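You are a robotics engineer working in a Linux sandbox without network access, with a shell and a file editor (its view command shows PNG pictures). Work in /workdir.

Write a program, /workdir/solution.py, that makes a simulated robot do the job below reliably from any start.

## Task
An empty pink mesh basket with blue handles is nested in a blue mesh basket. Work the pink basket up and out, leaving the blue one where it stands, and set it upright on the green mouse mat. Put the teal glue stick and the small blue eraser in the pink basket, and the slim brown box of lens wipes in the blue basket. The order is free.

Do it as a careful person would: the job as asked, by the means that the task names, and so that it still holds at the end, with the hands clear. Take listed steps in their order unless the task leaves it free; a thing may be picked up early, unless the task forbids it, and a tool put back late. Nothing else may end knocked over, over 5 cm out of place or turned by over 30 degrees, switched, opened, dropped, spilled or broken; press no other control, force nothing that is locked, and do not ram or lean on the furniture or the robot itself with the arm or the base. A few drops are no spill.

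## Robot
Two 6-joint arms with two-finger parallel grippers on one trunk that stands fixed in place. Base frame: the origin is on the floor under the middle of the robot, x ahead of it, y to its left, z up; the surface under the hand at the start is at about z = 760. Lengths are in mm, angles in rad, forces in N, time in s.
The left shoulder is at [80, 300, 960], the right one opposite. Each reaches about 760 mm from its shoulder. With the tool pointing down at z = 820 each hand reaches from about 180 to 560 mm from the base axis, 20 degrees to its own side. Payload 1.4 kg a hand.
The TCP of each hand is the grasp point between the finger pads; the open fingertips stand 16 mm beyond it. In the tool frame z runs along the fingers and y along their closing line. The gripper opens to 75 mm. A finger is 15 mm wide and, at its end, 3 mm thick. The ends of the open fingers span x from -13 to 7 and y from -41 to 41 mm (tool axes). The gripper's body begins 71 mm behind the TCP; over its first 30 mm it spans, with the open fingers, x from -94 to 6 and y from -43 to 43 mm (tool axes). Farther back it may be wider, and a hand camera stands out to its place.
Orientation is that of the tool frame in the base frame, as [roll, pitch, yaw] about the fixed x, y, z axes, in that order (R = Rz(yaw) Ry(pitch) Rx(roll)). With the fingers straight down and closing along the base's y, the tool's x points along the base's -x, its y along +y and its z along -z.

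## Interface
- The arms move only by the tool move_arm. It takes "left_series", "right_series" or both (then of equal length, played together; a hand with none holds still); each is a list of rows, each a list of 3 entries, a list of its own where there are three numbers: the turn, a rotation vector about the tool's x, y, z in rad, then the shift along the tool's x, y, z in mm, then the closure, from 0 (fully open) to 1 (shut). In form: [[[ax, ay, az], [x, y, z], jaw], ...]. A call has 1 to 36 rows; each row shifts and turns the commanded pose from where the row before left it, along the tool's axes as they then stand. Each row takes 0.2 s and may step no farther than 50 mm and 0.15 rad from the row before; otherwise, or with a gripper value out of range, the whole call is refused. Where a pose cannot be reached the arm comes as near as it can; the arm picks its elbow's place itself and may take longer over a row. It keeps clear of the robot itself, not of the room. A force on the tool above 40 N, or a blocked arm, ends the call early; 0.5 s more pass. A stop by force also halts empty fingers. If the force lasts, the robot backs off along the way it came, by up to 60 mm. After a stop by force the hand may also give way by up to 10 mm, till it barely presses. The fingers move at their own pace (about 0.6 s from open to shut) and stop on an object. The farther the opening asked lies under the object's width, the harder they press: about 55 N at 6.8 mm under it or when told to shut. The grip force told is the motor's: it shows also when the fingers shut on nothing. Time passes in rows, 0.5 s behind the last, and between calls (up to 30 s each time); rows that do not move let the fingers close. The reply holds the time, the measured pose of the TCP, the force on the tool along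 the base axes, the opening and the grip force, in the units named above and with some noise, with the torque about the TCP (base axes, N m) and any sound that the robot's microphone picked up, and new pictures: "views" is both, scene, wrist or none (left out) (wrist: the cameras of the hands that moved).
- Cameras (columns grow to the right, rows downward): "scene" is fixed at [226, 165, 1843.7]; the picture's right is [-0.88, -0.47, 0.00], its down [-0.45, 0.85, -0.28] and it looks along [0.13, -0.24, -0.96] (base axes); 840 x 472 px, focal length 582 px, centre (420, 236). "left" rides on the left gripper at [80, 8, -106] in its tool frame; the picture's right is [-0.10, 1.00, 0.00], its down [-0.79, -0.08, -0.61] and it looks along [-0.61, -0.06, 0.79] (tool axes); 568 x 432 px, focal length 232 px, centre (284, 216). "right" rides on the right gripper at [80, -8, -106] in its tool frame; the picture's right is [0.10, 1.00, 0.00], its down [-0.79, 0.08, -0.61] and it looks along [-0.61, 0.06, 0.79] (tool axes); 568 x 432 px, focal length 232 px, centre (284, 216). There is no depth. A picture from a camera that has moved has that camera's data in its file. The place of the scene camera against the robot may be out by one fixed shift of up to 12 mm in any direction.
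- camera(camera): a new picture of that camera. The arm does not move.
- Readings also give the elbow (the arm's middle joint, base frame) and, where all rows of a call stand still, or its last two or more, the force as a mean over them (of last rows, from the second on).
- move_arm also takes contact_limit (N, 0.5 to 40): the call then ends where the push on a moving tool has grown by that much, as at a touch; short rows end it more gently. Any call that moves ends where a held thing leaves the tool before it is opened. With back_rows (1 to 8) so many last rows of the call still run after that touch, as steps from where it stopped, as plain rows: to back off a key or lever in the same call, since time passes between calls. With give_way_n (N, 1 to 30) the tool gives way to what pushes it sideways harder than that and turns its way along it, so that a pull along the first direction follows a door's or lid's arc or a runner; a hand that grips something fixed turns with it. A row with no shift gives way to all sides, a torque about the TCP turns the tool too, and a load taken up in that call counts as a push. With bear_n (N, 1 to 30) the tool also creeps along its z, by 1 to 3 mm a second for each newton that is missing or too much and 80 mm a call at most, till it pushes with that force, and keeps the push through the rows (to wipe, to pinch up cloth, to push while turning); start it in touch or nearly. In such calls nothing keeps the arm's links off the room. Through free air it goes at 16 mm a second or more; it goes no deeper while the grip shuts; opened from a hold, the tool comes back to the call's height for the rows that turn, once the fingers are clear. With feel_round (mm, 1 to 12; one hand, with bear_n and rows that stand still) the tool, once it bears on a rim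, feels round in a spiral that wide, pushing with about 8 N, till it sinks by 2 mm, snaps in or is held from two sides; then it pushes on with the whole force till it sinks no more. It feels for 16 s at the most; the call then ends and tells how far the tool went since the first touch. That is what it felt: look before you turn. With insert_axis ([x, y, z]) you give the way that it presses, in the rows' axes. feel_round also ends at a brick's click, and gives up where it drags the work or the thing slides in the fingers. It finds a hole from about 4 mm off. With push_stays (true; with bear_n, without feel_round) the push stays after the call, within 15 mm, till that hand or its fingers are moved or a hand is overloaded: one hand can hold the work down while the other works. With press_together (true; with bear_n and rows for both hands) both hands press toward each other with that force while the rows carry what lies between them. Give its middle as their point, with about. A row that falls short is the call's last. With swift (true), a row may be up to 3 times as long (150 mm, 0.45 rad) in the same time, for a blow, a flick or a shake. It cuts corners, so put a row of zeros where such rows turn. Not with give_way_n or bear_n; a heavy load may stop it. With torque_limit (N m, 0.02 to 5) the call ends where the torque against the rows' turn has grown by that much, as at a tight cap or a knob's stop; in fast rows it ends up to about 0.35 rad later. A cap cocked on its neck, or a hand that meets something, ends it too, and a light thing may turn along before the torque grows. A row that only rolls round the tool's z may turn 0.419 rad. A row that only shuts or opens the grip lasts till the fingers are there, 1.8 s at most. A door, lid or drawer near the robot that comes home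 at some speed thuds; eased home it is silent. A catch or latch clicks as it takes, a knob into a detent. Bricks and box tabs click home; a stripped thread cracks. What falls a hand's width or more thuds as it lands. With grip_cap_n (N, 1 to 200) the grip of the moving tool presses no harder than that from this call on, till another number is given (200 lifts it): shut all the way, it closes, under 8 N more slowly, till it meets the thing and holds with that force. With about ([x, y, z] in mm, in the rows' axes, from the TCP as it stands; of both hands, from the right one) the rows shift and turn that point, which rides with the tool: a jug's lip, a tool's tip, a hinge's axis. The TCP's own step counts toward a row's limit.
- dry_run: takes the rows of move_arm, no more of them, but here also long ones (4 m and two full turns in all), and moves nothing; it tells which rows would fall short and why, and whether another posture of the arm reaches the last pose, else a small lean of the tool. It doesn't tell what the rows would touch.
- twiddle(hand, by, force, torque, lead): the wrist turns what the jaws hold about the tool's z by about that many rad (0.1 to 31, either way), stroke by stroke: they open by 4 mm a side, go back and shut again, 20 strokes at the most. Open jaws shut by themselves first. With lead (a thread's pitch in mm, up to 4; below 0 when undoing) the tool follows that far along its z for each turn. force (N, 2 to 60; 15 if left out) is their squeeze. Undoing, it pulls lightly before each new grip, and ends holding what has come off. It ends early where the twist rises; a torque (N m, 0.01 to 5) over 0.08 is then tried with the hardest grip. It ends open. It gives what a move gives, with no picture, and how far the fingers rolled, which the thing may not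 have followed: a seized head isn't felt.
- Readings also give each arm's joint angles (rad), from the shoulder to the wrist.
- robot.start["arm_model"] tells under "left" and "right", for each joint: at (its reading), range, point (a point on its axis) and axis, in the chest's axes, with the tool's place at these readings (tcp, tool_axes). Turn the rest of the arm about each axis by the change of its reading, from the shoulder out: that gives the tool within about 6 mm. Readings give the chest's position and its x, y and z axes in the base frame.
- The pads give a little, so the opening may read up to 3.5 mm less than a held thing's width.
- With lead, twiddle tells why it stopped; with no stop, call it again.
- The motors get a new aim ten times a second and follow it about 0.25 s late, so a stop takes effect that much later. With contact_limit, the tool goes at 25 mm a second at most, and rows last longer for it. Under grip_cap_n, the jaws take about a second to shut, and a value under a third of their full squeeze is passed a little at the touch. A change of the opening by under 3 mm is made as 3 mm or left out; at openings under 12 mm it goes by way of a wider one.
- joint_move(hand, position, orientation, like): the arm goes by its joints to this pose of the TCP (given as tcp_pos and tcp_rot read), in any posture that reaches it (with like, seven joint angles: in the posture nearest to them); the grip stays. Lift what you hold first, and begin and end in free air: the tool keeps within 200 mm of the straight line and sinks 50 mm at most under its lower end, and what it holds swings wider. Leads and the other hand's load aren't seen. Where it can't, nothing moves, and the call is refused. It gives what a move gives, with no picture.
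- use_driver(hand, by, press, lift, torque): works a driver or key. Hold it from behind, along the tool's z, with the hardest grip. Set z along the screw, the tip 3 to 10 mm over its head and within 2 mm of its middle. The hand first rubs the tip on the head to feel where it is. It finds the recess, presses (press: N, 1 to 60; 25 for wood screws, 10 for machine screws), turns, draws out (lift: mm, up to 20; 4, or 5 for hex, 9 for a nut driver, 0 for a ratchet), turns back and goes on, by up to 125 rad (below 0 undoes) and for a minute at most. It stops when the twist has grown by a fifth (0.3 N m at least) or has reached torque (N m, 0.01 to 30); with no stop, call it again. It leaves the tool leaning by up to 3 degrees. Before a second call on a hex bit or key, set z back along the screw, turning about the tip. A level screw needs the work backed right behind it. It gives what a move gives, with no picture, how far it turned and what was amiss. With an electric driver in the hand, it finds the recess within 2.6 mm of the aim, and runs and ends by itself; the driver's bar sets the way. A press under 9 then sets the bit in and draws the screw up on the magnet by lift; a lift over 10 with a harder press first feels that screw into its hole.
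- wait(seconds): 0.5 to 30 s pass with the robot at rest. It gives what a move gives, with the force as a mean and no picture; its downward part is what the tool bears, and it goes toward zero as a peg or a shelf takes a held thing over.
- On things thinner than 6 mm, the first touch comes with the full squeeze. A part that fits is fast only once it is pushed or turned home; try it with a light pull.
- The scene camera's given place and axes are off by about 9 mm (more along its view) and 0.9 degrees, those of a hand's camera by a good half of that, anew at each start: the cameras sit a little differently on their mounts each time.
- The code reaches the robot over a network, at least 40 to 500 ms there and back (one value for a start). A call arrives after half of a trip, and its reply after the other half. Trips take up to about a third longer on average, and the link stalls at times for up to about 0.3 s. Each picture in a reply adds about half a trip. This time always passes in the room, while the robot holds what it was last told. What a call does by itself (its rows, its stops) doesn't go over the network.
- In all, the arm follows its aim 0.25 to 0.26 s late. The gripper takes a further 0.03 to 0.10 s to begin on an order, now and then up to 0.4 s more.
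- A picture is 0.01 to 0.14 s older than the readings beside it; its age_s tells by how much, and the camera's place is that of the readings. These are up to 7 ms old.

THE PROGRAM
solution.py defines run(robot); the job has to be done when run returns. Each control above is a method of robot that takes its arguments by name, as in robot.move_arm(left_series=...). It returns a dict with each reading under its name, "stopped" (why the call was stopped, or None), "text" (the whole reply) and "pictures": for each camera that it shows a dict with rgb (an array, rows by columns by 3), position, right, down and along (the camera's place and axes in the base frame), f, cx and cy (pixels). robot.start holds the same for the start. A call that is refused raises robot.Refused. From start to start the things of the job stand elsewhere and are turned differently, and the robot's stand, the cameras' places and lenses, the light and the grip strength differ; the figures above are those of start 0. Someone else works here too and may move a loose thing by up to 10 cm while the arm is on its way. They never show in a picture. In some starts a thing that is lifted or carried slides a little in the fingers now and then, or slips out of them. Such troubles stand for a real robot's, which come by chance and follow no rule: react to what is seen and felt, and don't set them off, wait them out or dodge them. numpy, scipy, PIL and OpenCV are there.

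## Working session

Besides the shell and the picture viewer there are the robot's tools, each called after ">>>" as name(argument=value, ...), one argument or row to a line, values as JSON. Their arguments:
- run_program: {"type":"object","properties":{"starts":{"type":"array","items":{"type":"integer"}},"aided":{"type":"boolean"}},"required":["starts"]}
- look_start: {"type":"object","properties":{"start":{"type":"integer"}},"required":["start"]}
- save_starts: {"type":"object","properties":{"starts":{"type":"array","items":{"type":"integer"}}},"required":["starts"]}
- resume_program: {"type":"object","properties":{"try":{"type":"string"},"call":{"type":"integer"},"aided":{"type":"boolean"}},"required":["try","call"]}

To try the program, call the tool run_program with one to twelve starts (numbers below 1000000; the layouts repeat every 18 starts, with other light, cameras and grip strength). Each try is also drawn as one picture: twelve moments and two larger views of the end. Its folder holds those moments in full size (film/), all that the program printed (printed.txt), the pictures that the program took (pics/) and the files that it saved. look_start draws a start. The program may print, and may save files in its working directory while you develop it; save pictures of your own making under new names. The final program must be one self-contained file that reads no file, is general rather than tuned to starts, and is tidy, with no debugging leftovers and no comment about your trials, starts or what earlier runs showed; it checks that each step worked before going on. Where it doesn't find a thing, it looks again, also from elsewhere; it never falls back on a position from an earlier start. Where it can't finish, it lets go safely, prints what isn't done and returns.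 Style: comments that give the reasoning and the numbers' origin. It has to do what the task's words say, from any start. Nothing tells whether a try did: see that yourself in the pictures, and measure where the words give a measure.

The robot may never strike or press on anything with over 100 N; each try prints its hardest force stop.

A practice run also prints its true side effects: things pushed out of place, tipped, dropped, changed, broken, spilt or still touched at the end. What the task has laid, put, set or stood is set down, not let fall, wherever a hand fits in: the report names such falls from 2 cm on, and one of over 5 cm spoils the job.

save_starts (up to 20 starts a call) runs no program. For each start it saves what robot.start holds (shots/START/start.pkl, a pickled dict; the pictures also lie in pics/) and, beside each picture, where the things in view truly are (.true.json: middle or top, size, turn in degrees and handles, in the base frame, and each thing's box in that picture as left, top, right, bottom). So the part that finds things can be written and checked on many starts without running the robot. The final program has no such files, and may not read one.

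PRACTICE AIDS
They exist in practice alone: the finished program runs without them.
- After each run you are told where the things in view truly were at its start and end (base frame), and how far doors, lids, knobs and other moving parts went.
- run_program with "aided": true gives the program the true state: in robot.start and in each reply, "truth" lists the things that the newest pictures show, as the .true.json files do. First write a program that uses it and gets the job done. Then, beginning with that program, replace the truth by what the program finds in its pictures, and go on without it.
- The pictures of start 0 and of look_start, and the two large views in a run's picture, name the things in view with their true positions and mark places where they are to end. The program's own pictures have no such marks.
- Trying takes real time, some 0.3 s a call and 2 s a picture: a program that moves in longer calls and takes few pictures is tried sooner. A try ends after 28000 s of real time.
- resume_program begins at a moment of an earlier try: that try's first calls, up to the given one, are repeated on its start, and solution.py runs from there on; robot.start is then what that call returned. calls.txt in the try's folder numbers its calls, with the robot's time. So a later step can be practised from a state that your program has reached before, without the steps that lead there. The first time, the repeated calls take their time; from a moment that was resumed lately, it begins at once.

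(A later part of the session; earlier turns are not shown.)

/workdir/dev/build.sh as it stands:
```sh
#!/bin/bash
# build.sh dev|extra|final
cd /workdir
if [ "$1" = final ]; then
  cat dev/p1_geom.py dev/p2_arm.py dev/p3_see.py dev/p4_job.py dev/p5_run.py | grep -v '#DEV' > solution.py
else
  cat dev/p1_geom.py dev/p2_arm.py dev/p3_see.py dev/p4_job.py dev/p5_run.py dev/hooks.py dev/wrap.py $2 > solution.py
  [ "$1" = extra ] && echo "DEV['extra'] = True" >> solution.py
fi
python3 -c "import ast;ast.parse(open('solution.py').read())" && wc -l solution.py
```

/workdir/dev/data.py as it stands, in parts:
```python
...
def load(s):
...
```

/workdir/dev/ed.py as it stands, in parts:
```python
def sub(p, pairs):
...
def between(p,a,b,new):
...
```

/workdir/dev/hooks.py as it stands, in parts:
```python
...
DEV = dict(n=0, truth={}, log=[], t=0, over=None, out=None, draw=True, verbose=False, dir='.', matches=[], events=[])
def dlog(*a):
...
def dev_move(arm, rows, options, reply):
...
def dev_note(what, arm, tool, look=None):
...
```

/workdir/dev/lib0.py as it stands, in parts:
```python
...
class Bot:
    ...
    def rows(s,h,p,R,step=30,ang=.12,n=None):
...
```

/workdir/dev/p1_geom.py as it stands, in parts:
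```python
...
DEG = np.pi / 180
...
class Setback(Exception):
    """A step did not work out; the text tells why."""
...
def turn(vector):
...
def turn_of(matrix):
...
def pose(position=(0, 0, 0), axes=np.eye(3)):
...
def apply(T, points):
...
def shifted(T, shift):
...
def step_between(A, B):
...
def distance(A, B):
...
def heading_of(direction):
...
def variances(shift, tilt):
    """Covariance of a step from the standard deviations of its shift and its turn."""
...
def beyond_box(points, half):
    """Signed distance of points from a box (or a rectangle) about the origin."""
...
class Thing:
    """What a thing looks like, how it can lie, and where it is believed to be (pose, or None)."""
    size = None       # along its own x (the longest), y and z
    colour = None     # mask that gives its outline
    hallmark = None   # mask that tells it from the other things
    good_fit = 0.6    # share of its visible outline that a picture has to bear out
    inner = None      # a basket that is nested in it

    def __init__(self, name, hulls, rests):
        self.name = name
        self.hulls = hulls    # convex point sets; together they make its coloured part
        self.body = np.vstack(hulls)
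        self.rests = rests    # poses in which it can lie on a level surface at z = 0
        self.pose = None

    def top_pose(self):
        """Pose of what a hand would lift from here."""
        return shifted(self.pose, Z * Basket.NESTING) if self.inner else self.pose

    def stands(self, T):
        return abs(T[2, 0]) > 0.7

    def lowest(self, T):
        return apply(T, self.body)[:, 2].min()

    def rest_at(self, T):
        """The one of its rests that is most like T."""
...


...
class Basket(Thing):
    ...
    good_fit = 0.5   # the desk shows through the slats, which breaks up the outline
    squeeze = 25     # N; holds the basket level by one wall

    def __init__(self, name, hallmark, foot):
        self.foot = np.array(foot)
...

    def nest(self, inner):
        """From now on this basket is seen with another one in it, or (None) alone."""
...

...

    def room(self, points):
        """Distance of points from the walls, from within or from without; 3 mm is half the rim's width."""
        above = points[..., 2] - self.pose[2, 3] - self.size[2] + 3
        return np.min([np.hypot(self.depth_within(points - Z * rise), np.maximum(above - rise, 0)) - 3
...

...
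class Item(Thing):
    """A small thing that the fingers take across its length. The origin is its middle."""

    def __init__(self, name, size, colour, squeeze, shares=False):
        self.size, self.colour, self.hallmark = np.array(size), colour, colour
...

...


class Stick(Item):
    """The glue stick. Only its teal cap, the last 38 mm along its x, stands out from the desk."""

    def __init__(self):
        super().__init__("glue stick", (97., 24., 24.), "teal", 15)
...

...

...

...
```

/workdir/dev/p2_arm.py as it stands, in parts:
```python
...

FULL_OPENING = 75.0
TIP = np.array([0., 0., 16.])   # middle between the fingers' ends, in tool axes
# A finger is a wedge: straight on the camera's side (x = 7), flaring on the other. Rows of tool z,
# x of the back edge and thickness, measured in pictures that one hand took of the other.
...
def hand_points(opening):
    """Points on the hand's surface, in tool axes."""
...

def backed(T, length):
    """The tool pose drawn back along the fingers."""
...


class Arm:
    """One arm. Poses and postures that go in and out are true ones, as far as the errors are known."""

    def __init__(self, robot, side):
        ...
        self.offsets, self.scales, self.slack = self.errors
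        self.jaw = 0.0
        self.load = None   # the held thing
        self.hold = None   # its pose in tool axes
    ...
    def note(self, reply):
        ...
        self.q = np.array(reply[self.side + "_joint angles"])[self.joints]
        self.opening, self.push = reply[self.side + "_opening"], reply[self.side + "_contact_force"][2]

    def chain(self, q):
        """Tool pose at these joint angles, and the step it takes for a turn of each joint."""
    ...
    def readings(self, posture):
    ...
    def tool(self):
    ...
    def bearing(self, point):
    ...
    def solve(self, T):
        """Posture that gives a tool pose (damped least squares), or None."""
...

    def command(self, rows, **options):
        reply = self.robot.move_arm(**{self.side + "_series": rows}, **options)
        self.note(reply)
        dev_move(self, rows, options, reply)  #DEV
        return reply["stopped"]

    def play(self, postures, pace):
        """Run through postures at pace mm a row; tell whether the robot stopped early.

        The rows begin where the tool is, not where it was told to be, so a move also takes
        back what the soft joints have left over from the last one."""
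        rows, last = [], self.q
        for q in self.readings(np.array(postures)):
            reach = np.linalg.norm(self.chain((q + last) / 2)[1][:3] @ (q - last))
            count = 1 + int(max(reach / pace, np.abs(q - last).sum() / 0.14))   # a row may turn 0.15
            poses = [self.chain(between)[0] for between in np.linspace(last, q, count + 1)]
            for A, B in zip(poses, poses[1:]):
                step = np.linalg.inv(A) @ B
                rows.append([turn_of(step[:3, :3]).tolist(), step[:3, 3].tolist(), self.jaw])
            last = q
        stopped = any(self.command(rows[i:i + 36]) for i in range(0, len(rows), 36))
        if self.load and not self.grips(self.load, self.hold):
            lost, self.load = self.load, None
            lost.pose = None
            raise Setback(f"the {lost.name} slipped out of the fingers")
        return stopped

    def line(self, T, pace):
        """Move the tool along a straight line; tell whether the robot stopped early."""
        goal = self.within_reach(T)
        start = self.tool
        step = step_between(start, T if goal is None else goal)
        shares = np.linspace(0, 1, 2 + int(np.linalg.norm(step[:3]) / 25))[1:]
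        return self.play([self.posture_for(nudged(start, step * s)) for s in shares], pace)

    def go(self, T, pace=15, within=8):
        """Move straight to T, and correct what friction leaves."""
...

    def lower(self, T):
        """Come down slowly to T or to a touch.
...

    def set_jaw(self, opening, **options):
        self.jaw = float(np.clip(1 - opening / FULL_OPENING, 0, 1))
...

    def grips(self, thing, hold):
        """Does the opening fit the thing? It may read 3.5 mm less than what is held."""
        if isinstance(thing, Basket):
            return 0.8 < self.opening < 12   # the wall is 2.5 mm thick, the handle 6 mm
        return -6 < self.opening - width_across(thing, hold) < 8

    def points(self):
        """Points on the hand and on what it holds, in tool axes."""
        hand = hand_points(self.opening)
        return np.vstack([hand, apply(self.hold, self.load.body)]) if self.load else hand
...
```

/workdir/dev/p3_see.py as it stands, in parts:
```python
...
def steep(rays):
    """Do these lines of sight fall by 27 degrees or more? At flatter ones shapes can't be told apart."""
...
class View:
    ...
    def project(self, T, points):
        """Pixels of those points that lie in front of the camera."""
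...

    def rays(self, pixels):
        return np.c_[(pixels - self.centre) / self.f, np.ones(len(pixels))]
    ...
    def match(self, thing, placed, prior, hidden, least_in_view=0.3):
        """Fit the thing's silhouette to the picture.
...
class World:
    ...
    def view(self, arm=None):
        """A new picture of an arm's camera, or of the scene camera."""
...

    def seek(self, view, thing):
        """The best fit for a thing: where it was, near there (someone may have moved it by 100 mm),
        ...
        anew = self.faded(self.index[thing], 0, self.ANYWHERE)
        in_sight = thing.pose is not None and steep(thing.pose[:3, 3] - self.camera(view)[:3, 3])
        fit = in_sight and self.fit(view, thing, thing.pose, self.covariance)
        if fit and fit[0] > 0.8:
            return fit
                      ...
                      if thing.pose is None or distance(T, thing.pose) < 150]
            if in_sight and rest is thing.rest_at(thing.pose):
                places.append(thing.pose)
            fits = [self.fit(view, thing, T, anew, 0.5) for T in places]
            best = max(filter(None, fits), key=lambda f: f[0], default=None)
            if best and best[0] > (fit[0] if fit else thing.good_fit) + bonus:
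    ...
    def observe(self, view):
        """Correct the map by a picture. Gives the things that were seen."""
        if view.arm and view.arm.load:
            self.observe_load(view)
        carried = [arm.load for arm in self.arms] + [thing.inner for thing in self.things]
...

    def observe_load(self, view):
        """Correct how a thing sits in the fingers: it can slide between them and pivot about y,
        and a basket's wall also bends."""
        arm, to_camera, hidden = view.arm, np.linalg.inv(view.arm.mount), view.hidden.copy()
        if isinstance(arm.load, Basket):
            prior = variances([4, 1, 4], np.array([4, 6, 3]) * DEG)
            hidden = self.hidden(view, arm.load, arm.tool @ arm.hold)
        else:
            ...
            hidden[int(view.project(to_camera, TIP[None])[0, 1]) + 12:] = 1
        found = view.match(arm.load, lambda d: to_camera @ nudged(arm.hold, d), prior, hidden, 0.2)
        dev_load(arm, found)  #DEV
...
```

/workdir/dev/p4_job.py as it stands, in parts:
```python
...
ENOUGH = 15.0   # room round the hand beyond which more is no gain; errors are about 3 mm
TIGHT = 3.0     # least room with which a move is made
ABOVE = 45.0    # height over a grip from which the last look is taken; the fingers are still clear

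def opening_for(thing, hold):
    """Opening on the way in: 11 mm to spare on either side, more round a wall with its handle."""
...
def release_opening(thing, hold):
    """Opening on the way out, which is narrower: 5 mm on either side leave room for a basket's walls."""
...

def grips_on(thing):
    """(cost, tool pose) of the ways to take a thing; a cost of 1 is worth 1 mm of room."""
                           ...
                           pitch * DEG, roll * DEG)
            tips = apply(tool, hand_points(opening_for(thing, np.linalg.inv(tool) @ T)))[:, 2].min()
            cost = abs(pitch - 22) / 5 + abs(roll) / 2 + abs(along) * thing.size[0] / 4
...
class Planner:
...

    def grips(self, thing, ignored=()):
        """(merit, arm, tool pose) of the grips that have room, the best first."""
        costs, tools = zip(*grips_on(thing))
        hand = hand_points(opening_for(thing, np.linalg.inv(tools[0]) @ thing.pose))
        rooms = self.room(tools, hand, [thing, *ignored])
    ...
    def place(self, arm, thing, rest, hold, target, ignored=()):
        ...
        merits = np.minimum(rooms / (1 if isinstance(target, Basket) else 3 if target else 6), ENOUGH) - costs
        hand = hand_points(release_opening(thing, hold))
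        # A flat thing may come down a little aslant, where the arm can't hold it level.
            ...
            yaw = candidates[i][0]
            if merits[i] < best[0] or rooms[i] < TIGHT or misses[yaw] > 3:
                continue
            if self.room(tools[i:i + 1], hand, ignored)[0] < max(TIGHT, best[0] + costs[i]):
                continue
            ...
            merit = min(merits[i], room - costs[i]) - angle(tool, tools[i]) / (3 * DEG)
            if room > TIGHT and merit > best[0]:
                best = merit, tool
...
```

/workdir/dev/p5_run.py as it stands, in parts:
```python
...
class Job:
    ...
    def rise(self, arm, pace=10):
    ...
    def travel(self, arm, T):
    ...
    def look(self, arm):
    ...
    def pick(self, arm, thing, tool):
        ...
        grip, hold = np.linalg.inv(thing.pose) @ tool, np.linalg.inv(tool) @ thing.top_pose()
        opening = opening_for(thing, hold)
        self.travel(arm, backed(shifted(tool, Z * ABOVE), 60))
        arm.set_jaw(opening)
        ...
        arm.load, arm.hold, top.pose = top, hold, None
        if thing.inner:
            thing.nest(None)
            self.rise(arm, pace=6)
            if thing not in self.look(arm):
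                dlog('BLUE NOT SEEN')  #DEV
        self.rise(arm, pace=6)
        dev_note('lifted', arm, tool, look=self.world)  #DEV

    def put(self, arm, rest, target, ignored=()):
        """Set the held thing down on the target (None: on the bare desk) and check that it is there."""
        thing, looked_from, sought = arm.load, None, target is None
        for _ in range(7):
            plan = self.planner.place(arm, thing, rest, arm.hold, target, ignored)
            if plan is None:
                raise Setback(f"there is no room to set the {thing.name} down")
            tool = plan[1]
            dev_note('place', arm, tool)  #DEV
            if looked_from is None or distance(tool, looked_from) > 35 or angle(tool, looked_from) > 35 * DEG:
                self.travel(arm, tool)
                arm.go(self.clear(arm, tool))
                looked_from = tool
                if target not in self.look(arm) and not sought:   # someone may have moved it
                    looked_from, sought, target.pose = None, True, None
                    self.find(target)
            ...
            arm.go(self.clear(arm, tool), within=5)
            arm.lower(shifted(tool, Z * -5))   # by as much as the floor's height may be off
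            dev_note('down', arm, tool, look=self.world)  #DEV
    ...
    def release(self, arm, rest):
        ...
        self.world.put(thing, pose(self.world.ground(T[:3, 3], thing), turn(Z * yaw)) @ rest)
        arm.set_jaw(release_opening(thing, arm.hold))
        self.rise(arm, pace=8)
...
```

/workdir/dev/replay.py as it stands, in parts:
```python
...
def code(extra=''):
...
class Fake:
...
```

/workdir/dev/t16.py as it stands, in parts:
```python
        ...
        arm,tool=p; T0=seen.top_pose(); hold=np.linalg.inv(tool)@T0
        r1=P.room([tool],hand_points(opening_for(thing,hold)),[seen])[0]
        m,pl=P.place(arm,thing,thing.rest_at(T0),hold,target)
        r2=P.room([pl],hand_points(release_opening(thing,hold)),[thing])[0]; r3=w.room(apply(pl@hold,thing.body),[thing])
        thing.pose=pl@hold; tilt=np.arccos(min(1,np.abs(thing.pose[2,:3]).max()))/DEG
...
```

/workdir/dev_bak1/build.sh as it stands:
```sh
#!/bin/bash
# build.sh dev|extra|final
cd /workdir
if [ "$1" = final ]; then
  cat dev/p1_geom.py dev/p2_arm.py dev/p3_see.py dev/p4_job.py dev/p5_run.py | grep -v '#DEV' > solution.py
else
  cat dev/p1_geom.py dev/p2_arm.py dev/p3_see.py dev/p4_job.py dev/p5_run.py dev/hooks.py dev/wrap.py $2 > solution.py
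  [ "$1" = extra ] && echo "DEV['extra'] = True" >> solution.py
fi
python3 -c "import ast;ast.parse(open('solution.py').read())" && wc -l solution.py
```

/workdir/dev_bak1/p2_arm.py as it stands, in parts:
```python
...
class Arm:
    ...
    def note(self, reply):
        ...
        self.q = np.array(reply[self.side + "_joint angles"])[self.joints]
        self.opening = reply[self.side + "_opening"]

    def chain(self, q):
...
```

View /workdir/pics/v.png

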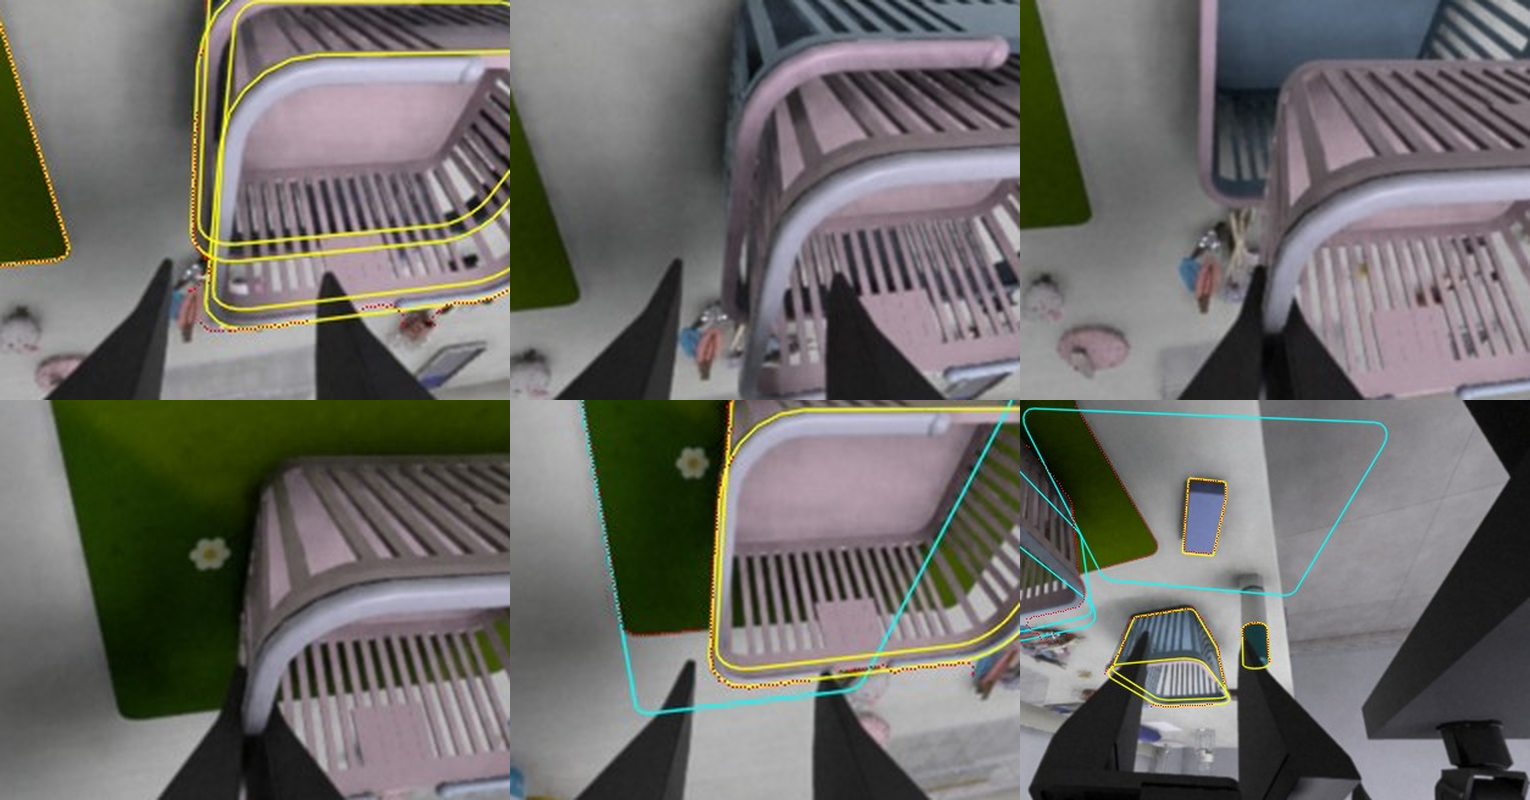

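```bash
cd /workdir && cat > dev/t32.py <<'E'
import pickle,sys
for run in sys.argv[1:]:
    log,ev=pickle.load(open(run+'/log.pkl','rb')); out=[]; last=None
    for i,(name,k,rep) in enumerate(log):
        h={t['name'][0]+t['name'].split()[2][0]:round(t['now'],1) for t in rep.get('truth',[]) if 'handle' in t['name'] and 'now' in t}
        for key,v in h.items():
            last=last or {}
            if abs(v-last.get(key,0))>.25: out.append(f'#{i}:{key}={v}'); last[key]=v
    print(run,' '.join(out))
E
python3 dev/t32.py runs/009_start? runs/008_start0 runs/007_start0; sed -n 60,100p runs/009_start2/dev.txt | cut -c1-170
```

```text
runs/009_start0 
runs/009_start1 
runs/009_start2 #58:pr=4.9
runs/009_start3 
runs/009_start4 
runs/009_start5 
runs/008_start0 #325:bl=11.3
  X13 pink bask [ 478 -181  802] y-90 t0; glue stic [318  12 808] y-137 t0; blue eras [343 -81 892] y155 t1; lens wipe [392 379 768] y164 t0; blue bask [438  96 799] y-90
  place: want [ 485 -197  784] h1 p30 r0 off [-138.1  106.3  116.8] [-0.2  0.6 64.7]
  [92s #46] r 15r  tool [ 481.7 -192.2  909.5] open 25.3 F [-5.2, -1.4, -1.9]  
  [93s #47] r 1r  tool [ 484.8 -197.5  901.9] open 25.3 F [-3.1, 0.0, 0.6]  
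    load eraser q 0.90 [-2.7 -0.7  2.8] [-0.2  0.  -0. ] tilt 0 e[15 -1 -1]-0d
  V14 right: blue q0.84/0.5 e[11 8 0]0d; pink q0.90/0.9 e[ 7 -2 0]1d 
  place: want [ 480 -196  785] h1 p30 r-0 off [  3.5  -1.  116.1] [0.1 0.6 0.2]
  [94s #49] r 1r  tool [ 482.8 -196.5  898.5] open 25.3 F [3.5, 1.0, 0.3]  
  [96s #50] r 6r  tool [ 481.7 -197.1  876.1] open 25.3 F [0.8, -0.4, 1.3]  
  [98s #51] r 8r  tool [ 480.6 -196.4  835.1] open 25.3 F [-2.0, -0.6, 1.1]  
  [100s #52] r 6r  tool [ 480.4 -196.3  800.6] open 25.3 F [-0.3, -1.1, 2.5]  
  [102s #53] r 6r  tool [ 481.3 -195.9  783.4] open 25.3 F [2.7, -0.2, 3.0]  
  [103s #54] r 2r  tool [ 481.3 -196.1  783. ] open 25.3 F [0.8, -1.1, 6.2]  
  [104s #55] r 2r  tool [ 481.9 -196.9  782.2] open 25.3 F [-4.7, -1.1, 8.1]  
  down: want [ 480 -196  785] h1 p30 r-0 off [ 1.7 -0.9 -2.4] [-0.  -0.6 -0.2]
  X15 pink bask [ 479 -181  802] y-90 t0; glue stic [318  12 808] y-137 t0; blue eras [ 481 -198  773] y90 t0; lens wipe [392 379 768] y164 t0; blue bask [438  96 799] y-
  [106s #57] r 3r  tool [ 482.5 -196.1  782. ] open 41.1 F [-3.3, -0.7, 4.6]  
  [110s #58] r 15r  tool [ 475.7 -197.4  878.2] open 41.4 F [0.3, -0.3, -3.0]  
  [111s #59] r 3r  tool [ 483.1 -194.6  899.5] open 41.4 F [-1.2, 0.1, -3.2]  
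  V16 right: blue q0.80/0.5 e[11 6 0]0d; pink q0.73/0.8 e[ 9 -4 0]1d; eras q0.65/1.0 e[28 -2 0]1d 
MOVE glue stick
  PLAN glue stick 12.1 r [320   5 843] h60 p30 r0 | 12.0 r [319   6 843] h45 p30 r-0
  [116s #61] r 15r  tool [308.4 -19.8 944.7] open 41.4 F [1.8, 1.3, -1.0]  
  [118s #62] r 3r  tool [308.2 -19.7 944.6] open 46.2 F [2.4, 1.5, 0.3]  
  V17 right: gree q0.98/0.3 e[11 0 -1]1d; blue q0.87/0.9 e[10 4 0]0d; pink q0.84/0.4 e[ 9 -2 0]1d; glue q0.95/1.0 e[ 8 -2 0] 
  [120s #64] r 6r  tool [317.4   1.8 892.6] open 46.2 F [-2.0, -3.3, 1.4]  
  V18 right: gree q0.99/0.4 e[12 -1 -1]1d; blue q0.77/0.8 e[8 1 0]1d; pink q0.89/0.4 e[11 -2 0]1d; glue q0.94/1.0 e[ 8 -2 0] 
  descend: want [322   3 843] h57 p30 r0 off [-3.8 -0.1 49.7] [-1.3 -0.2  1.1]
  [122s #66] r 6r  tool [321.7   6.5 866.3] open 46.2 F [-0.2, 0.3, 3.3]  
  [124s #67] r 6r  tool [320.9   2.7 843.3] open 46.2 F [0.1, 0.0, 1.7]  
  at grip: want [322   3 843] h57 p30 r0 off [-1.  -0.2  0.5] [0.1 0.4 0. ]
  X19 pink bask [ 474 -176  802] y-90 t0; glue stic [318  12 808] y-137 t0; blue eras [ 477 -193  773] y90 t0; lens wipe [392 379 768] y164 t0; blue bask [438  96 799] y-
  [127s #69] r 3r g tool [320.6   2.5 841. ] open 24.4 F [-1.3, -1.1, -0.3]  
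  [133s #70] r 25r  tool [319.4   0.5 950.9] open 24.4 F [1.1, 0.7, -2.9]  
  [134s #71] r 3r  tool [320.3   2.  964.4] open 24.4 F [-0.3, -0.3, -3.4]  
  lifted: want [322   3 843] h57 p30 r0 off [ -1.5  -0.9 121.5] [ 0.1  0.5 -0.2]
  X20 pink bask [ 474 -176  802] y-90 t0; glue stic [317  12 933] y-138 t0; blue eras [ 477 -193  773] y90 t0; lens wipe [392 379 768] y164 t0; blue bask [438  96 799] y-
  place: want [ 470 -154  846] h46 p30 r-0 off [-149.6  156.3  118.4] [ 0.1  0.5 10.8]
  [138s #73] r 15r  tool [ 469.  -154.1  972.1] open 24.4 F [-3.2, 0.5, -1.7]  
  [139s #74] r 1r  tool [ 469.9 -154.2  965.7] open 24.4 F [-6.1, -0.3, -2.0]  
    load glue stick q 0.88 [-1.3 -0.9 -0.9] [-0.1 -0.   0.1] tilt 1 e[11 2 0] tilt1Traceback (most recent call last):
  File "/workdir/dev/t32.py", line 3, in <module>
    log,ev=pickle.load(open(run+'/log.pkl','rb')); out=[]; last=None
    ^^^^^^
ValueError: too many values to unpack (expected 2)
```

```bash
cd /workdir && cat > dev/t33.py <<'E'
# when do things move?  t33.py run [min mm]
import pickle,sys,numpy as np
for run in sys.argv[1:]:
    log,ev=pickle.load(open(run+'/log.pkl','rb')); last={}; out=[]
    for i,(name,k,rep) in enumerate(log):
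        for t in rep.get('truth',[]):
            n=t['name']
            if 'now' in t:
                if abs(t['now']-last.get(n,0))>.25: out.append(f"#{i}:{n.split()[0]}-{n.split()[2]}={t['now']:.1f}"); last[n]=t['now']
            elif 'centre' in t and 'size' in t and n in('pink basket','blue basket'):
                c=np.array(t['centre'])
                if n in last and c[2]<803 and last[n][2]<805 and np.abs(c-last[n]).max()>1.5: out.append(f"#{i}:{n[:4]}{np.round(c-last[n]).astype(int)}")
                last[n]=c
    print(run,' '.join(out))
E
python3 dev/t33.py runs/009_start?; python3 dev/mont.py 2 1.2 1.3 runs/009_start2/v015.jpg runs/009_start2/v016.jpg
```

```text
runs/009_start0 
runs/009_start1 #16:blue[ 0 -5  0] #17:blue[-2 -1  0] #60:pink[2 1 0] #65:pink[-5 -2  0]
runs/009_start2 #14:blue[ 0 -2  0] #15:blue[-2 -2  0] #30:pink[ 0  1 -2] #57:pink[1 6 0] #58:pink[-6 -1  0] #58:pink-right=4.9
runs/009_start3 #15:blue[-2 -2  0] #29:pink[ 0  1 -2] #79:pink[ 0 -4  0]
runs/009_start4 #21:blue[0 2 0] #22:blue[-2 -1  1]
runs/009_start5 #17:blue[-2 -1  0]
```

View /workdir/pics/v.png

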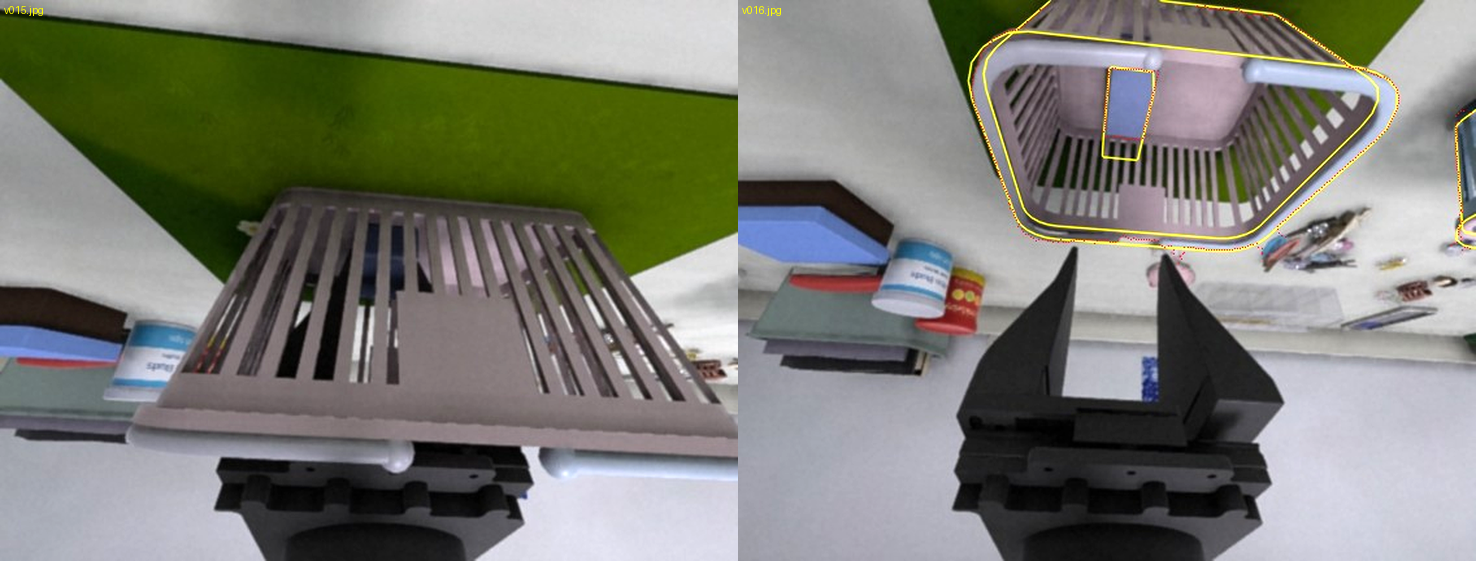

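```bash
cd /workdir && cat > dev/t34.py <<'E'
# friction: commanded vs achieved joint angles
import sys; sys.path.insert(0,'/workdir/dev')
from replay import *
import numpy as np
S=code(); np.set_printoptions(precision=2,suppress=True,linewidth=200)
def ik(arm,T,q):
    for _ in range(20):
        now,J=arm.chain(q); q=q+np.linalg.solve(J.T@J+1e-9*np.eye(6),J.T@S.step_between(now,T))
    return q
data={}
for run in sys.argv[1:]:
    log,ev=pickle.load(open(run+'/log.pkl','rb'))
    for side in ('right','left'):
        arm=S.Arm(Fake(log[0][2]),side); qc=arm.q.copy(); Tc=arm.chain(qc)[0]; sg=np.zeros(6); rows=[]
        for i,(name,k,rep) in enumerate(log[1:],1):
            if name!='move_arm' or side+'_series' not in k: continue
            q0=arm.q.copy(); load=arm.opening<45 and k[side+'_series'][0][2]>.99
            run_=np.zeros(6); qc0=qc.copy()
            for r in k[side+'_series']:
                Tc=Tc@S.pose(r[1],S.turn(r[0])); qn=ik(arm,Tc,qc); d=qn-qc; qc=qn
                sg=np.clip(sg+d/(.4*S.DEG),-1,1)
            arm.note(rep)
            if rep['stopped']: qc=arm.q.copy(); Tc=arm.chain(qc)[0]; continue
            if rep[side+'_contact_force'][2]<4: rows.append(np.r_[(arm.q-qc)/S.DEG,sg,qc,i])
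        data[run,side]=np.array(rows)
for (run,side),R in data.items():
    if len(R)<20: continue
    out=[];res=[];raw=[]
    for j in range(6):
        dr=np.diff(R[:,j]); ds=np.diff(R[:,6+j]); near=np.abs(np.diff(R[:,12:18],axis=0)).max(axis=1)<.5
        f=(dr[near]@ds[near])/max(ds[near]@ds[near],1e-6); out.append(f); res.append(np.std((dr-f*ds)[near])); raw.append(np.std(dr[near]))
    print(run[-8:],side[0],len(R),'lag',np.array(out),'raw',np.array(raw),'res',np.array(res))
pickle.dump(data,open('off/fric.pkl','wb'))
E
python3 dev/t34.py runs/009_start? runs/008_start0
```

```text
9_start0 r 70 lag [-0.34 -0.6  -0.38 -0.21 -0.22 -0.23] raw [0.18 0.67 0.43 0.37 0.21 0.22] res [0.12 0.34 0.32 0.34 0.17 0.19]
9_start1 r 71 lag [-0.21 -0.61 -0.42 -0.25 -0.26 -0.31] raw [0.14 0.69 0.69 0.46 0.25 0.21] res [0.09 0.4  0.56 0.4  0.19 0.12]
9_start2 r 55 lag [-0.2  -0.57 -0.45 -0.46 -0.34 -0.12] raw [0.15 0.57 0.5  0.53 0.24 0.15] res [0.11 0.26 0.32 0.38 0.16 0.14]
9_start3 r 72 lag [-0.2  -0.56 -0.49 -0.45 -0.21 -0.26] raw [0.17 0.53 0.56 0.52 0.24 0.24] res [0.12 0.28 0.3  0.34 0.19 0.16]
9_start4 r 64 lag [-0.17 -0.58 -0.45 -0.29 -0.32 -0.19] raw [0.14 0.6  0.54 0.47 0.22 0.18] res [0.11 0.22 0.38 0.39 0.14 0.14]
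9_start5 r 61 lag [-0.11 -0.63 -0.29 -0.17 -0.17 -0.22] raw [0.11 0.65 0.39 0.34 0.18 0.19] res [0.1  0.24 0.27 0.3  0.15 0.14]
8_start0 r 94 lag [-0.18 -0.65 -0.39 -0.26 -0.24 -0.18] raw [0.14 0.66 0.45 0.39 0.23 0.2 ] res [0.12 0.27 0.35 0.35 0.17 0.17]
8_start0 l 133 lag [-0.23 -0.72 -0.33 -0.28 -0.25 -0.21] raw [0.16 0.81 0.84 0.63 0.24 0.18] res [0.1  0.39 0.78 0.56 0.19 0.16]
```

```bash
cd /workdir && cat > dev/t35.py <<'E'
import sys; sys.path.insert(0,'/workdir/dev')
from replay import *
import numpy as np
from scipy.optimize import minimize
S=code(); np.set_printoptions(precision=2,suppress=True,linewidth=200)
def ik(arm,T,q):
    for _ in range(6):
        now,J=arm.chain(q); q=q+np.linalg.solve(J.T@J+1e-9*np.eye(6),J.T@S.step_between(now,T))
    return q
seqs=[]
for run in sys.argv[1:]:
    log,ev=pickle.load(open(run+'/log.pkl','rb'))
    for side in ('right','left'):
        arm=S.Arm(Fake(log[0][2]),side); qc=arm.q.copy(); Tc=arm.chain(qc)[0]; seq=[]; ok0=True
        for i,(name,k,rep) in enumerate(log[1:],1):
            if name!='move_arm' or side+'_series' not in k: continue
            q0=arm.q.copy(); qc0=qc.copy(); ds=[]; T0=Tc
            for r in k[side+'_series']:
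                Tc=Tc@S.pose(r[1],S.turn(r[0])); qn=ik(arm,Tc,qc); ds.append((qn-qc)/S.DEG); qc=qn
            arm.note(rep); ok=not rep['stopped'] and rep[side+'_contact_force'][2]<4 and 'grip_cap_n' not in k
            seq.append(dict(ds=np.array(ds),res=((arm.q-q0)-(qc-qc0))/S.DEG,J=arm.chain(arm.q)[1][:3]*S.DEG,ok=ok and ok0,step=(Tc-T0)[:3,3],b=arm.bearing(Tc[:3,3]),run=run[-6:],i=i,r=np.linalg.norm(Tc[:2,3]-arm.pivots[0,:2]))); ok0=ok
            if rep['stopped']: qc=arm.q.copy(); Tc=arm.chain(qc)[0]
        seqs.append(seq)
def predict(f):
    out=[]
    for seq in seqs:
        lag=np.zeros(6)
        for m in seq:
            l0=lag.copy()
            for d in m['ds']: lag=np.clip(lag+d,-f,f)
            out.append((m,-(lag-l0)))
    return out
def cost(f): return sum(np.sum(np.abs(m['res']-p)) for m,p in predict(np.abs(f)) if m['ok'] and np.linalg.norm(m['step'])<160)
f=np.array([.2,.6,.4,.3,.25,.2])
for it in range(2):
  for j in range(6):
    f[j]=min(np.arange(.1,.9,.04),key=lambda v:cost(np.r_[f[:j],v,f[j+1:]]))
print(f)
for kind,sel in dict(rise=lambda s:s[2]>50 and np.hypot(*s[:2])<8,down=lambda s:s[2]<-15 and np.hypot(*s[:2])<12,small=lambda s:.5<np.linalg.norm(s)<25,far=lambda s:np.hypot(*s[:2])>50).items():
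    A=np.array([[S.turn(-S.Z*m['b'])@m['J']@v for v in (m['res'],m['res']-p)] for m,p in predict(f) if sel(m['step']) and (m['ok'] or kind=='rise')])
    print(kind,len(A),'raw mean',A[:,0].mean(0),'sd',A[:,0].std(0),' after mean',A[:,1].mean(0),'sd',A[:,1].std(0))
E
python3 dev/t35.py runs/009_start? runs/008_start0
```

```text
[0.18 0.66 0.42 0.34 0.26 0.22]
rise 56 raw mean [ -3.42   0.06 -14.44] sd [1.92 0.81 9.35]  after mean [-0.54  0.06 -2.16] sd [1.69 0.74 9.17]
down 157 raw mean [ 0.5  -0.04  1.88] sd [1.39 0.83 3.69]  after mean [ 0.02 -0.08  0.26] sd [1.21 0.75 1.86]
small 246 raw mean [ 0.32 -0.07  0.72] sd [1.24 1.04 3.35]  after mean [ 0.17 -0.06  0.51] sd [1.18 0.77 2.07]
far 100 raw mean [ 0.98 -0.08  4.37] sd [2.55 2.63 5.18]  after mean [0.2  0.05 0.31] sd [1.67 1.38 2.16]
```

```bash
cd /workdir
python3 - <<'E'
import sys; sys.path.insert(0,'dev')
from ed import *
sub('p1_geom.py',[
('''    squeeze = 25     # N; holds the basket level by one wall
''','''    squeeze = 25     # N; holds the basket level by one wall
    gaps = 45, 37    # wide, so that no finger catches under a handle
'''),
('''    def nest(self, inner):''','''    def width(self, hold):
        return 3.0   # what a pinched wall with its handle reads

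    def nest(self, inner):'''),
('''    inner = None      # a basket that is nested in it
''','''    inner = None      # a basket that is nested in it
    gaps = None       # how much wider than the thing the fingers open on the way in and on the way out
'''),
('''    """A small thing that the fingers take across its length. The origin is its middle."""
''','''    """A small thing that the fingers take across its length. The origin is its middle."""
    gaps = 22, 7   # narrow on the way out, where the fingers' outer sides pass a basket's handles
'''),
('''    def room(self, points):
        return beyond_box(apply(np.linalg.inv(self.pose), points), self.size / 2)
''','''    def width(self, hold):
        """Its width between the fingers, for its pose in tool axes."""
        return self.size[np.argmax(np.abs(hold[1, :3]))]

    def room(self, points):
        return beyond_box(apply(np.linalg.inv(self.pose), points), self.size / 2)
'''),
('''stands out from the desk."""
''','''stands out from the desk."""
    gaps = 22, 14   # a brush of a finger would tip it over
'''),
('''    def stands(self, T):''','''    def openings(self, hold):
        """The fingers' opening before a grip and after it."""
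        return self.width(hold) + np.array(self.gaps)

    def stands(self, T):'''),
])
between('p2_arm.py','    def command(self','    def line(self','''    def command(self, rows, **options):
        try:
            reply = self.robot.move_arm(**{self.side + "_series": rows}, **options)
        except self.robot.Refused as refusal:
            raise Setback(f"a move was refused: {refusal}") from refusal
        self.note(reply)
        dev_move(self, rows, options, reply)  #DEV
        return reply["stopped"]

    def play(self, postures, pace):
        """Run through postures at pace mm a row; tell whether the robot stopped early.

        The rows begin where the tool is, not where it was told to be, so a move also takes back what
        the soft joints have left over from the last one. Where a joint turns round, its aim first
        crosses the band in which friction holds it; else the tool would swerve by some 5 mm."""
        aims, last = [self.q + self.lead], self.q
        for q in self.readings(np.array(postures)):
            self.lead = np.where(np.abs(q - last) > 0.05 * DEG, FRICTION * np.sign(q - last), self.lead)
            aims += [last + self.lead, q + self.lead]
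            last = q
        rows = []
        for a, b in zip(aims, aims[1:]):
            reach = np.linalg.norm(self.chain((a + b) / 2)[1][:3] @ (b - a))
            count = int(np.ceil(max(reach / pace, np.abs(b - a).sum() / 0.14)))   # a row may turn 0.15
            poses = [self.chain(between)[0] for between in np.linspace(a, b, count + 1)]
            for A, B in zip(poses, poses[1:]):
                step = np.linalg.inv(A) @ B
                rows.append([turn_of(step[:3, :3]).tolist(), step[:3, 3].tolist(), self.jaw])
        stopped = any(self.command(rows[i:i + 36]) for i in range(0, len(rows), 36))
        if self.load and not self.grips(self.load, self.hold):
            lost, self.load = self.load, None
            lost.pose = None
            raise Setback(f"the {lost.name} slipped out of the fingers")
        return stopped

''')
between('p2_arm.py','    def lower(self','    def set_jaw','''    def lower(self, T, tries=2):
        """Come down slowly to T or to a touch, and end without pressing.

        Friction swings the force readings by up to 20 N, so they don't tell of a light touch. The
        height does: in free air a stage ends within 4 mm of its aim. The arm is soft, about 0.5 N
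        a mm, so a stage that meets something presses on it lightly."""
        for height in (90, 55, 22) + (0,) * tries:
            stage = shifted(T, Z * height)
            if height and self.tool[2, 3] < stage[2, 3] + 10:
                continue
            stopped = self.line(stage, 6 if height else 4)
            short = self.tool[2, 3] - stage[2, 3]
            if stopped or short > 10 or distance(self.tool, T) < 3:
                break
        if short > 2 and not stopped:
            self.command([[[0, 0, 0], (self.read[2, :3] * min(short, 45)).tolist(), self.jaw]])

''')
between('p2_arm.py','    def grips(self',None,'''    def grips(self, thing, hold):
        """Does the opening fit the thing? It may read 3.5 mm less than what is held; empty, it reads 0."""
        return max(0.8, thing.width(hold) - 6) < self.opening < thing.width(hold) + 8

    def points(self):
        """Points on the hand and on what it holds, in tool axes."""
        hand = hand_points(self.opening)
        return np.vstack([hand, apply(self.hold, self.load.body)]) if self.load else hand
''')
sub('p2_arm.py',[('''FULL_OPENING = 75.0
''','''FULL_OPENING = 75.0
FRICTION = np.array([0.18, 0.66, 0.42, 0.34, 0.26, 0.22]) * DEG   # how far each joint's reading trails its aim
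'''),
('''        self.jaw = 0.0
''','''        self.lead = np.zeros(6)   # how far the joints' aims are ahead, for friction
        self.jaw = 0.0
'''),
('''        self.opening, self.push = reply[self.side + "_opening"], reply[self.side + "_contact_force"][2]
''','''        self.opening = reply[self.side + "_opening"]
''')])
between('p4_job.py','def opening_for','def grips_on','')
sub('p4_job.py',[
("hand_points(opening_for(thing, np.linalg.inv(tool) @ T))","hand_points(thing.openings(np.linalg.inv(tool) @ T)[0])"),
("hand_points(opening_for(thing, np.linalg.inv(tools[0]) @ thing.pose))","hand_points(thing.openings(np.linalg.inv(tools[0]) @ thing.pose)[0])"),
("hand = hand_points(release_opening(thing, hold))","""hand = hand_points(thing.openings(hold)[1])
        least = 0 if arm.load else TIGHT   # the true grip may leave a little less room than the planned one"""),
("rooms[i] < TIGHT or","rooms[i] < least or"),
("< max(TIGHT, best[0] + costs[i])","< max(least, best[0] + costs[i])"),
("if room > TIGHT and merit > best[0]","if room > least and merit > best[0]"),
("TIGHT = 3.0     # least room with which a move is made","TIGHT = 3.0     # least room with which a move is planned"),
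])
sub('p5_run.py',[
("opening = opening_for(thing, hold)","opening = thing.openings(hold)[0]"),
("self.travel(arm, backed(shifted(tool, Z * ABOVE), 60))","self.travel(arm, shifted(tool, Z * ABOVE) @ pose([20, 0, -60]))   # from here the camera sees all of it"),
("arm.set_jaw(release_opening(thing, arm.hold))","arm.set_jaw(thing.openings(arm.hold)[1])"),
("arm.lower(shifted(tool, Z * -5))   # by as much as the floor's height may be off","arm.lower(shifted(tool, Z * -5), tries=1)   # by as much as the floor's height may be off"),
('''        if thing.inner:
            thing.nest(None)
            self.rise(arm, pace=6)
            if thing not in self.look(arm):
                dlog('BLUE NOT SEEN')  #DEV
        self.rise(arm, pace=6)
        dev_note('lifted', arm, tool, look=self.world)  #DEV
''','''        if thing.inner:
            self.unnest(arm, thing)
        else:
            self.rise(arm, pace=6)
        dev_note('lifted', arm, tool, look=self.world)  #DEV

    def unnest(self, arm, outer):
        """Draw the held basket straight out. If the outer one isn't seen to stay, put it back in."""
        inner, seat = arm.load, arm.tool
        outer.nest(None)
        self.rise(arm, pace=4)
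        top = arm.tool
        for back in (0, 30):   # a second look from farther back, where the load hides less
            arm.go(shifted(top, turn(Z * heading_of(top[:3, 0])) @ X * back))
            if outer in self.look(arm):
                return
        arm.go(top, within=4)
        arm.lower(shifted(seat, Z * -3), tries=1)
        outer.nest(inner)
        arm.load = None
        arm.set_jaw(inner.openings(arm.hold)[1])
        raise Setback(f"the {outer.name} was not seen to stay behind")
'''),
])
between('p2_arm.py','def backed','class Arm','')
sub('p3_see.py',[
('''        if view.arm and view.arm.load:
''','''        if view.arm and isinstance(view.arm.load, Item):
'''),
('''    def rays(self, pixels):''','''    def frames(self, T, points):
        """Share of the points that lie in the picture."""
        pixels = self.project(T, points)
        return np.sum(np.all((pixels > 0) & (pixels < self.shape[::-1]), axis=1)) / len(points)

    def rays(self, pixels):'''),
('''        in_sight = thing.pose is not None and steep(thing.pose[:3, 3] - self.camera(view)[:3, 3])
        fit = in_sight and self.fit(view, thing, thing.pose, self.covariance)
''','''        fit = self.in_sight(view, thing, thing.pose, 0.2) and self.fit(view, thing, thing.pose, self.covariance)
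'''),
('''            if in_sight and rest is thing.rest_at(thing.pose):
                places.append(thing.pose)
            fits = [self.fit(view, thing, T, anew, 0.5) for T in places]
''','''            if thing.pose is not None and rest is thing.rest_at(thing.pose):
                places.append(thing.pose)
            fits = [self.fit(view, thing, T, anew, 0.5) for T in places if self.in_sight(view, thing, T, 0.5)]
'''),
('''    def seek(self, view, thing):''','''    def in_sight(self, view, thing, T, share):
        """Would a thing at T be seen from above, with this share of it in the picture?"""
        camera = self.camera(view)
        return T is not None and steep(T[:3, 3] - camera[:3, 3]) \\
            and view.frames(np.linalg.inv(camera) @ T, np.vstack(thing.hulls)) > share

    def seek(self, view, thing):'''),
])
between('p3_see.py','    def observe_load','        found = view.match(arm.load','''    def observe_load(self, view):
        """Correct how a thing sits in the fingers: it can slide between them and pivot about y."""
        arm, to_camera, hidden = view.arm, np.linalg.inv(view.arm.mount), view.hidden.copy()
        prior = variances([3, 1, 5], np.array([1, 2, 1]) * DEG)
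        # Between the fingers a thing is in shade, and is seen so flatly that glare greys it.
        hidden[int(view.project(to_camera, TIP[None])[0, 1]) + 12:] = 1
''')
sub('t16.py',[("opening_for(thing,hold))","thing.openings(hold)[0])"),("release_opening(thing,hold)","thing.openings(hold)[1]")])
E
grep -n "width_across\|opening_for\|backed\|\.push" dev/p*.py dev/hooks.py; for s in 0 1 2 3 4 5; do python3 dev/replay.py runs/009_start$s; done; python3 dev/t31.py | grep -v '^   \['; cd dev; python3 t16.py 0 5 11
```

```text
0 blue V3:0.82>0.85 V5:0.89>0.92 V7:0.83>0.86 V9:0.8>0.75 V14:0.64>0.59 V27:0.76>-
0 pink V18:0.78>0.83
1 blue V2:0.76>0.81 V3:0.75>0.81 V5:0.92>0.96 V7:0.77>0.72 V9:0.84>- V14:0.66>0.07N V16:0.73>- V21:0.71>0.8 V23:0.69>0.73
1 pink V9:0.67>0.78 V25:0.62>0.71
2 blue V3:0.79>0.84 V5:0.88>0.91 V7:0.06N>- V9:0.85>0.76 V14:0.84>- V16:0.8>- V18:0.77>0.8
2 pink V18:0.89>- V23:0.66>0.7
3 blue V9:0.73>- V21:0.74>- V23:0.76>- V30:0.69>0.75
3 pink V21:0.89>0.93 V23:0.83>0.86 V30:0.51N>0.46N
4 blue V2:0.52N>0.7 V4:0.65>0.76 V11:0.71>- V17:0.78>- V19:0.78>-
4 pink V17:0.86>0.83 V19:0.86>0.89
5 blue V9:0.73>- V14:0.57>- V21:0.69>0.72
5 pink V14:0.87>0.84 V16:0.84>0.87 V17:0.52>0.38N
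 0 | r h0p20r13 100>h0 53,57 @0,-15 | r h-40p22r0 21>h90 9,8 @22,0 | r h-15p30r0 44>h17 15,8 @-38,-16 | l h-71p22r0 68>h-90 6,4 @0,0
 5 | r h0p20r13 18>h0 100,51 @0,-15 | r h45p30r-0 17>h0 8,8 @14,0 | r h30p30r-0 21>h25 16,8 @-30,-16 | l h49p15r0 19>h-90 6,4 @0,0
11 | r h0p20r13 100>h0 100,65 @0,-15 | r h75p30r0 13>h90 8,16 @-14,0 | r h30p30r-0 47>h4 13,8 @38,-16 | l h66p15r-0 12>h-90 6,4 @0,0
```

```bash
cd /workdir && dev/build.sh extra
```

```text
1318 solution.py
```

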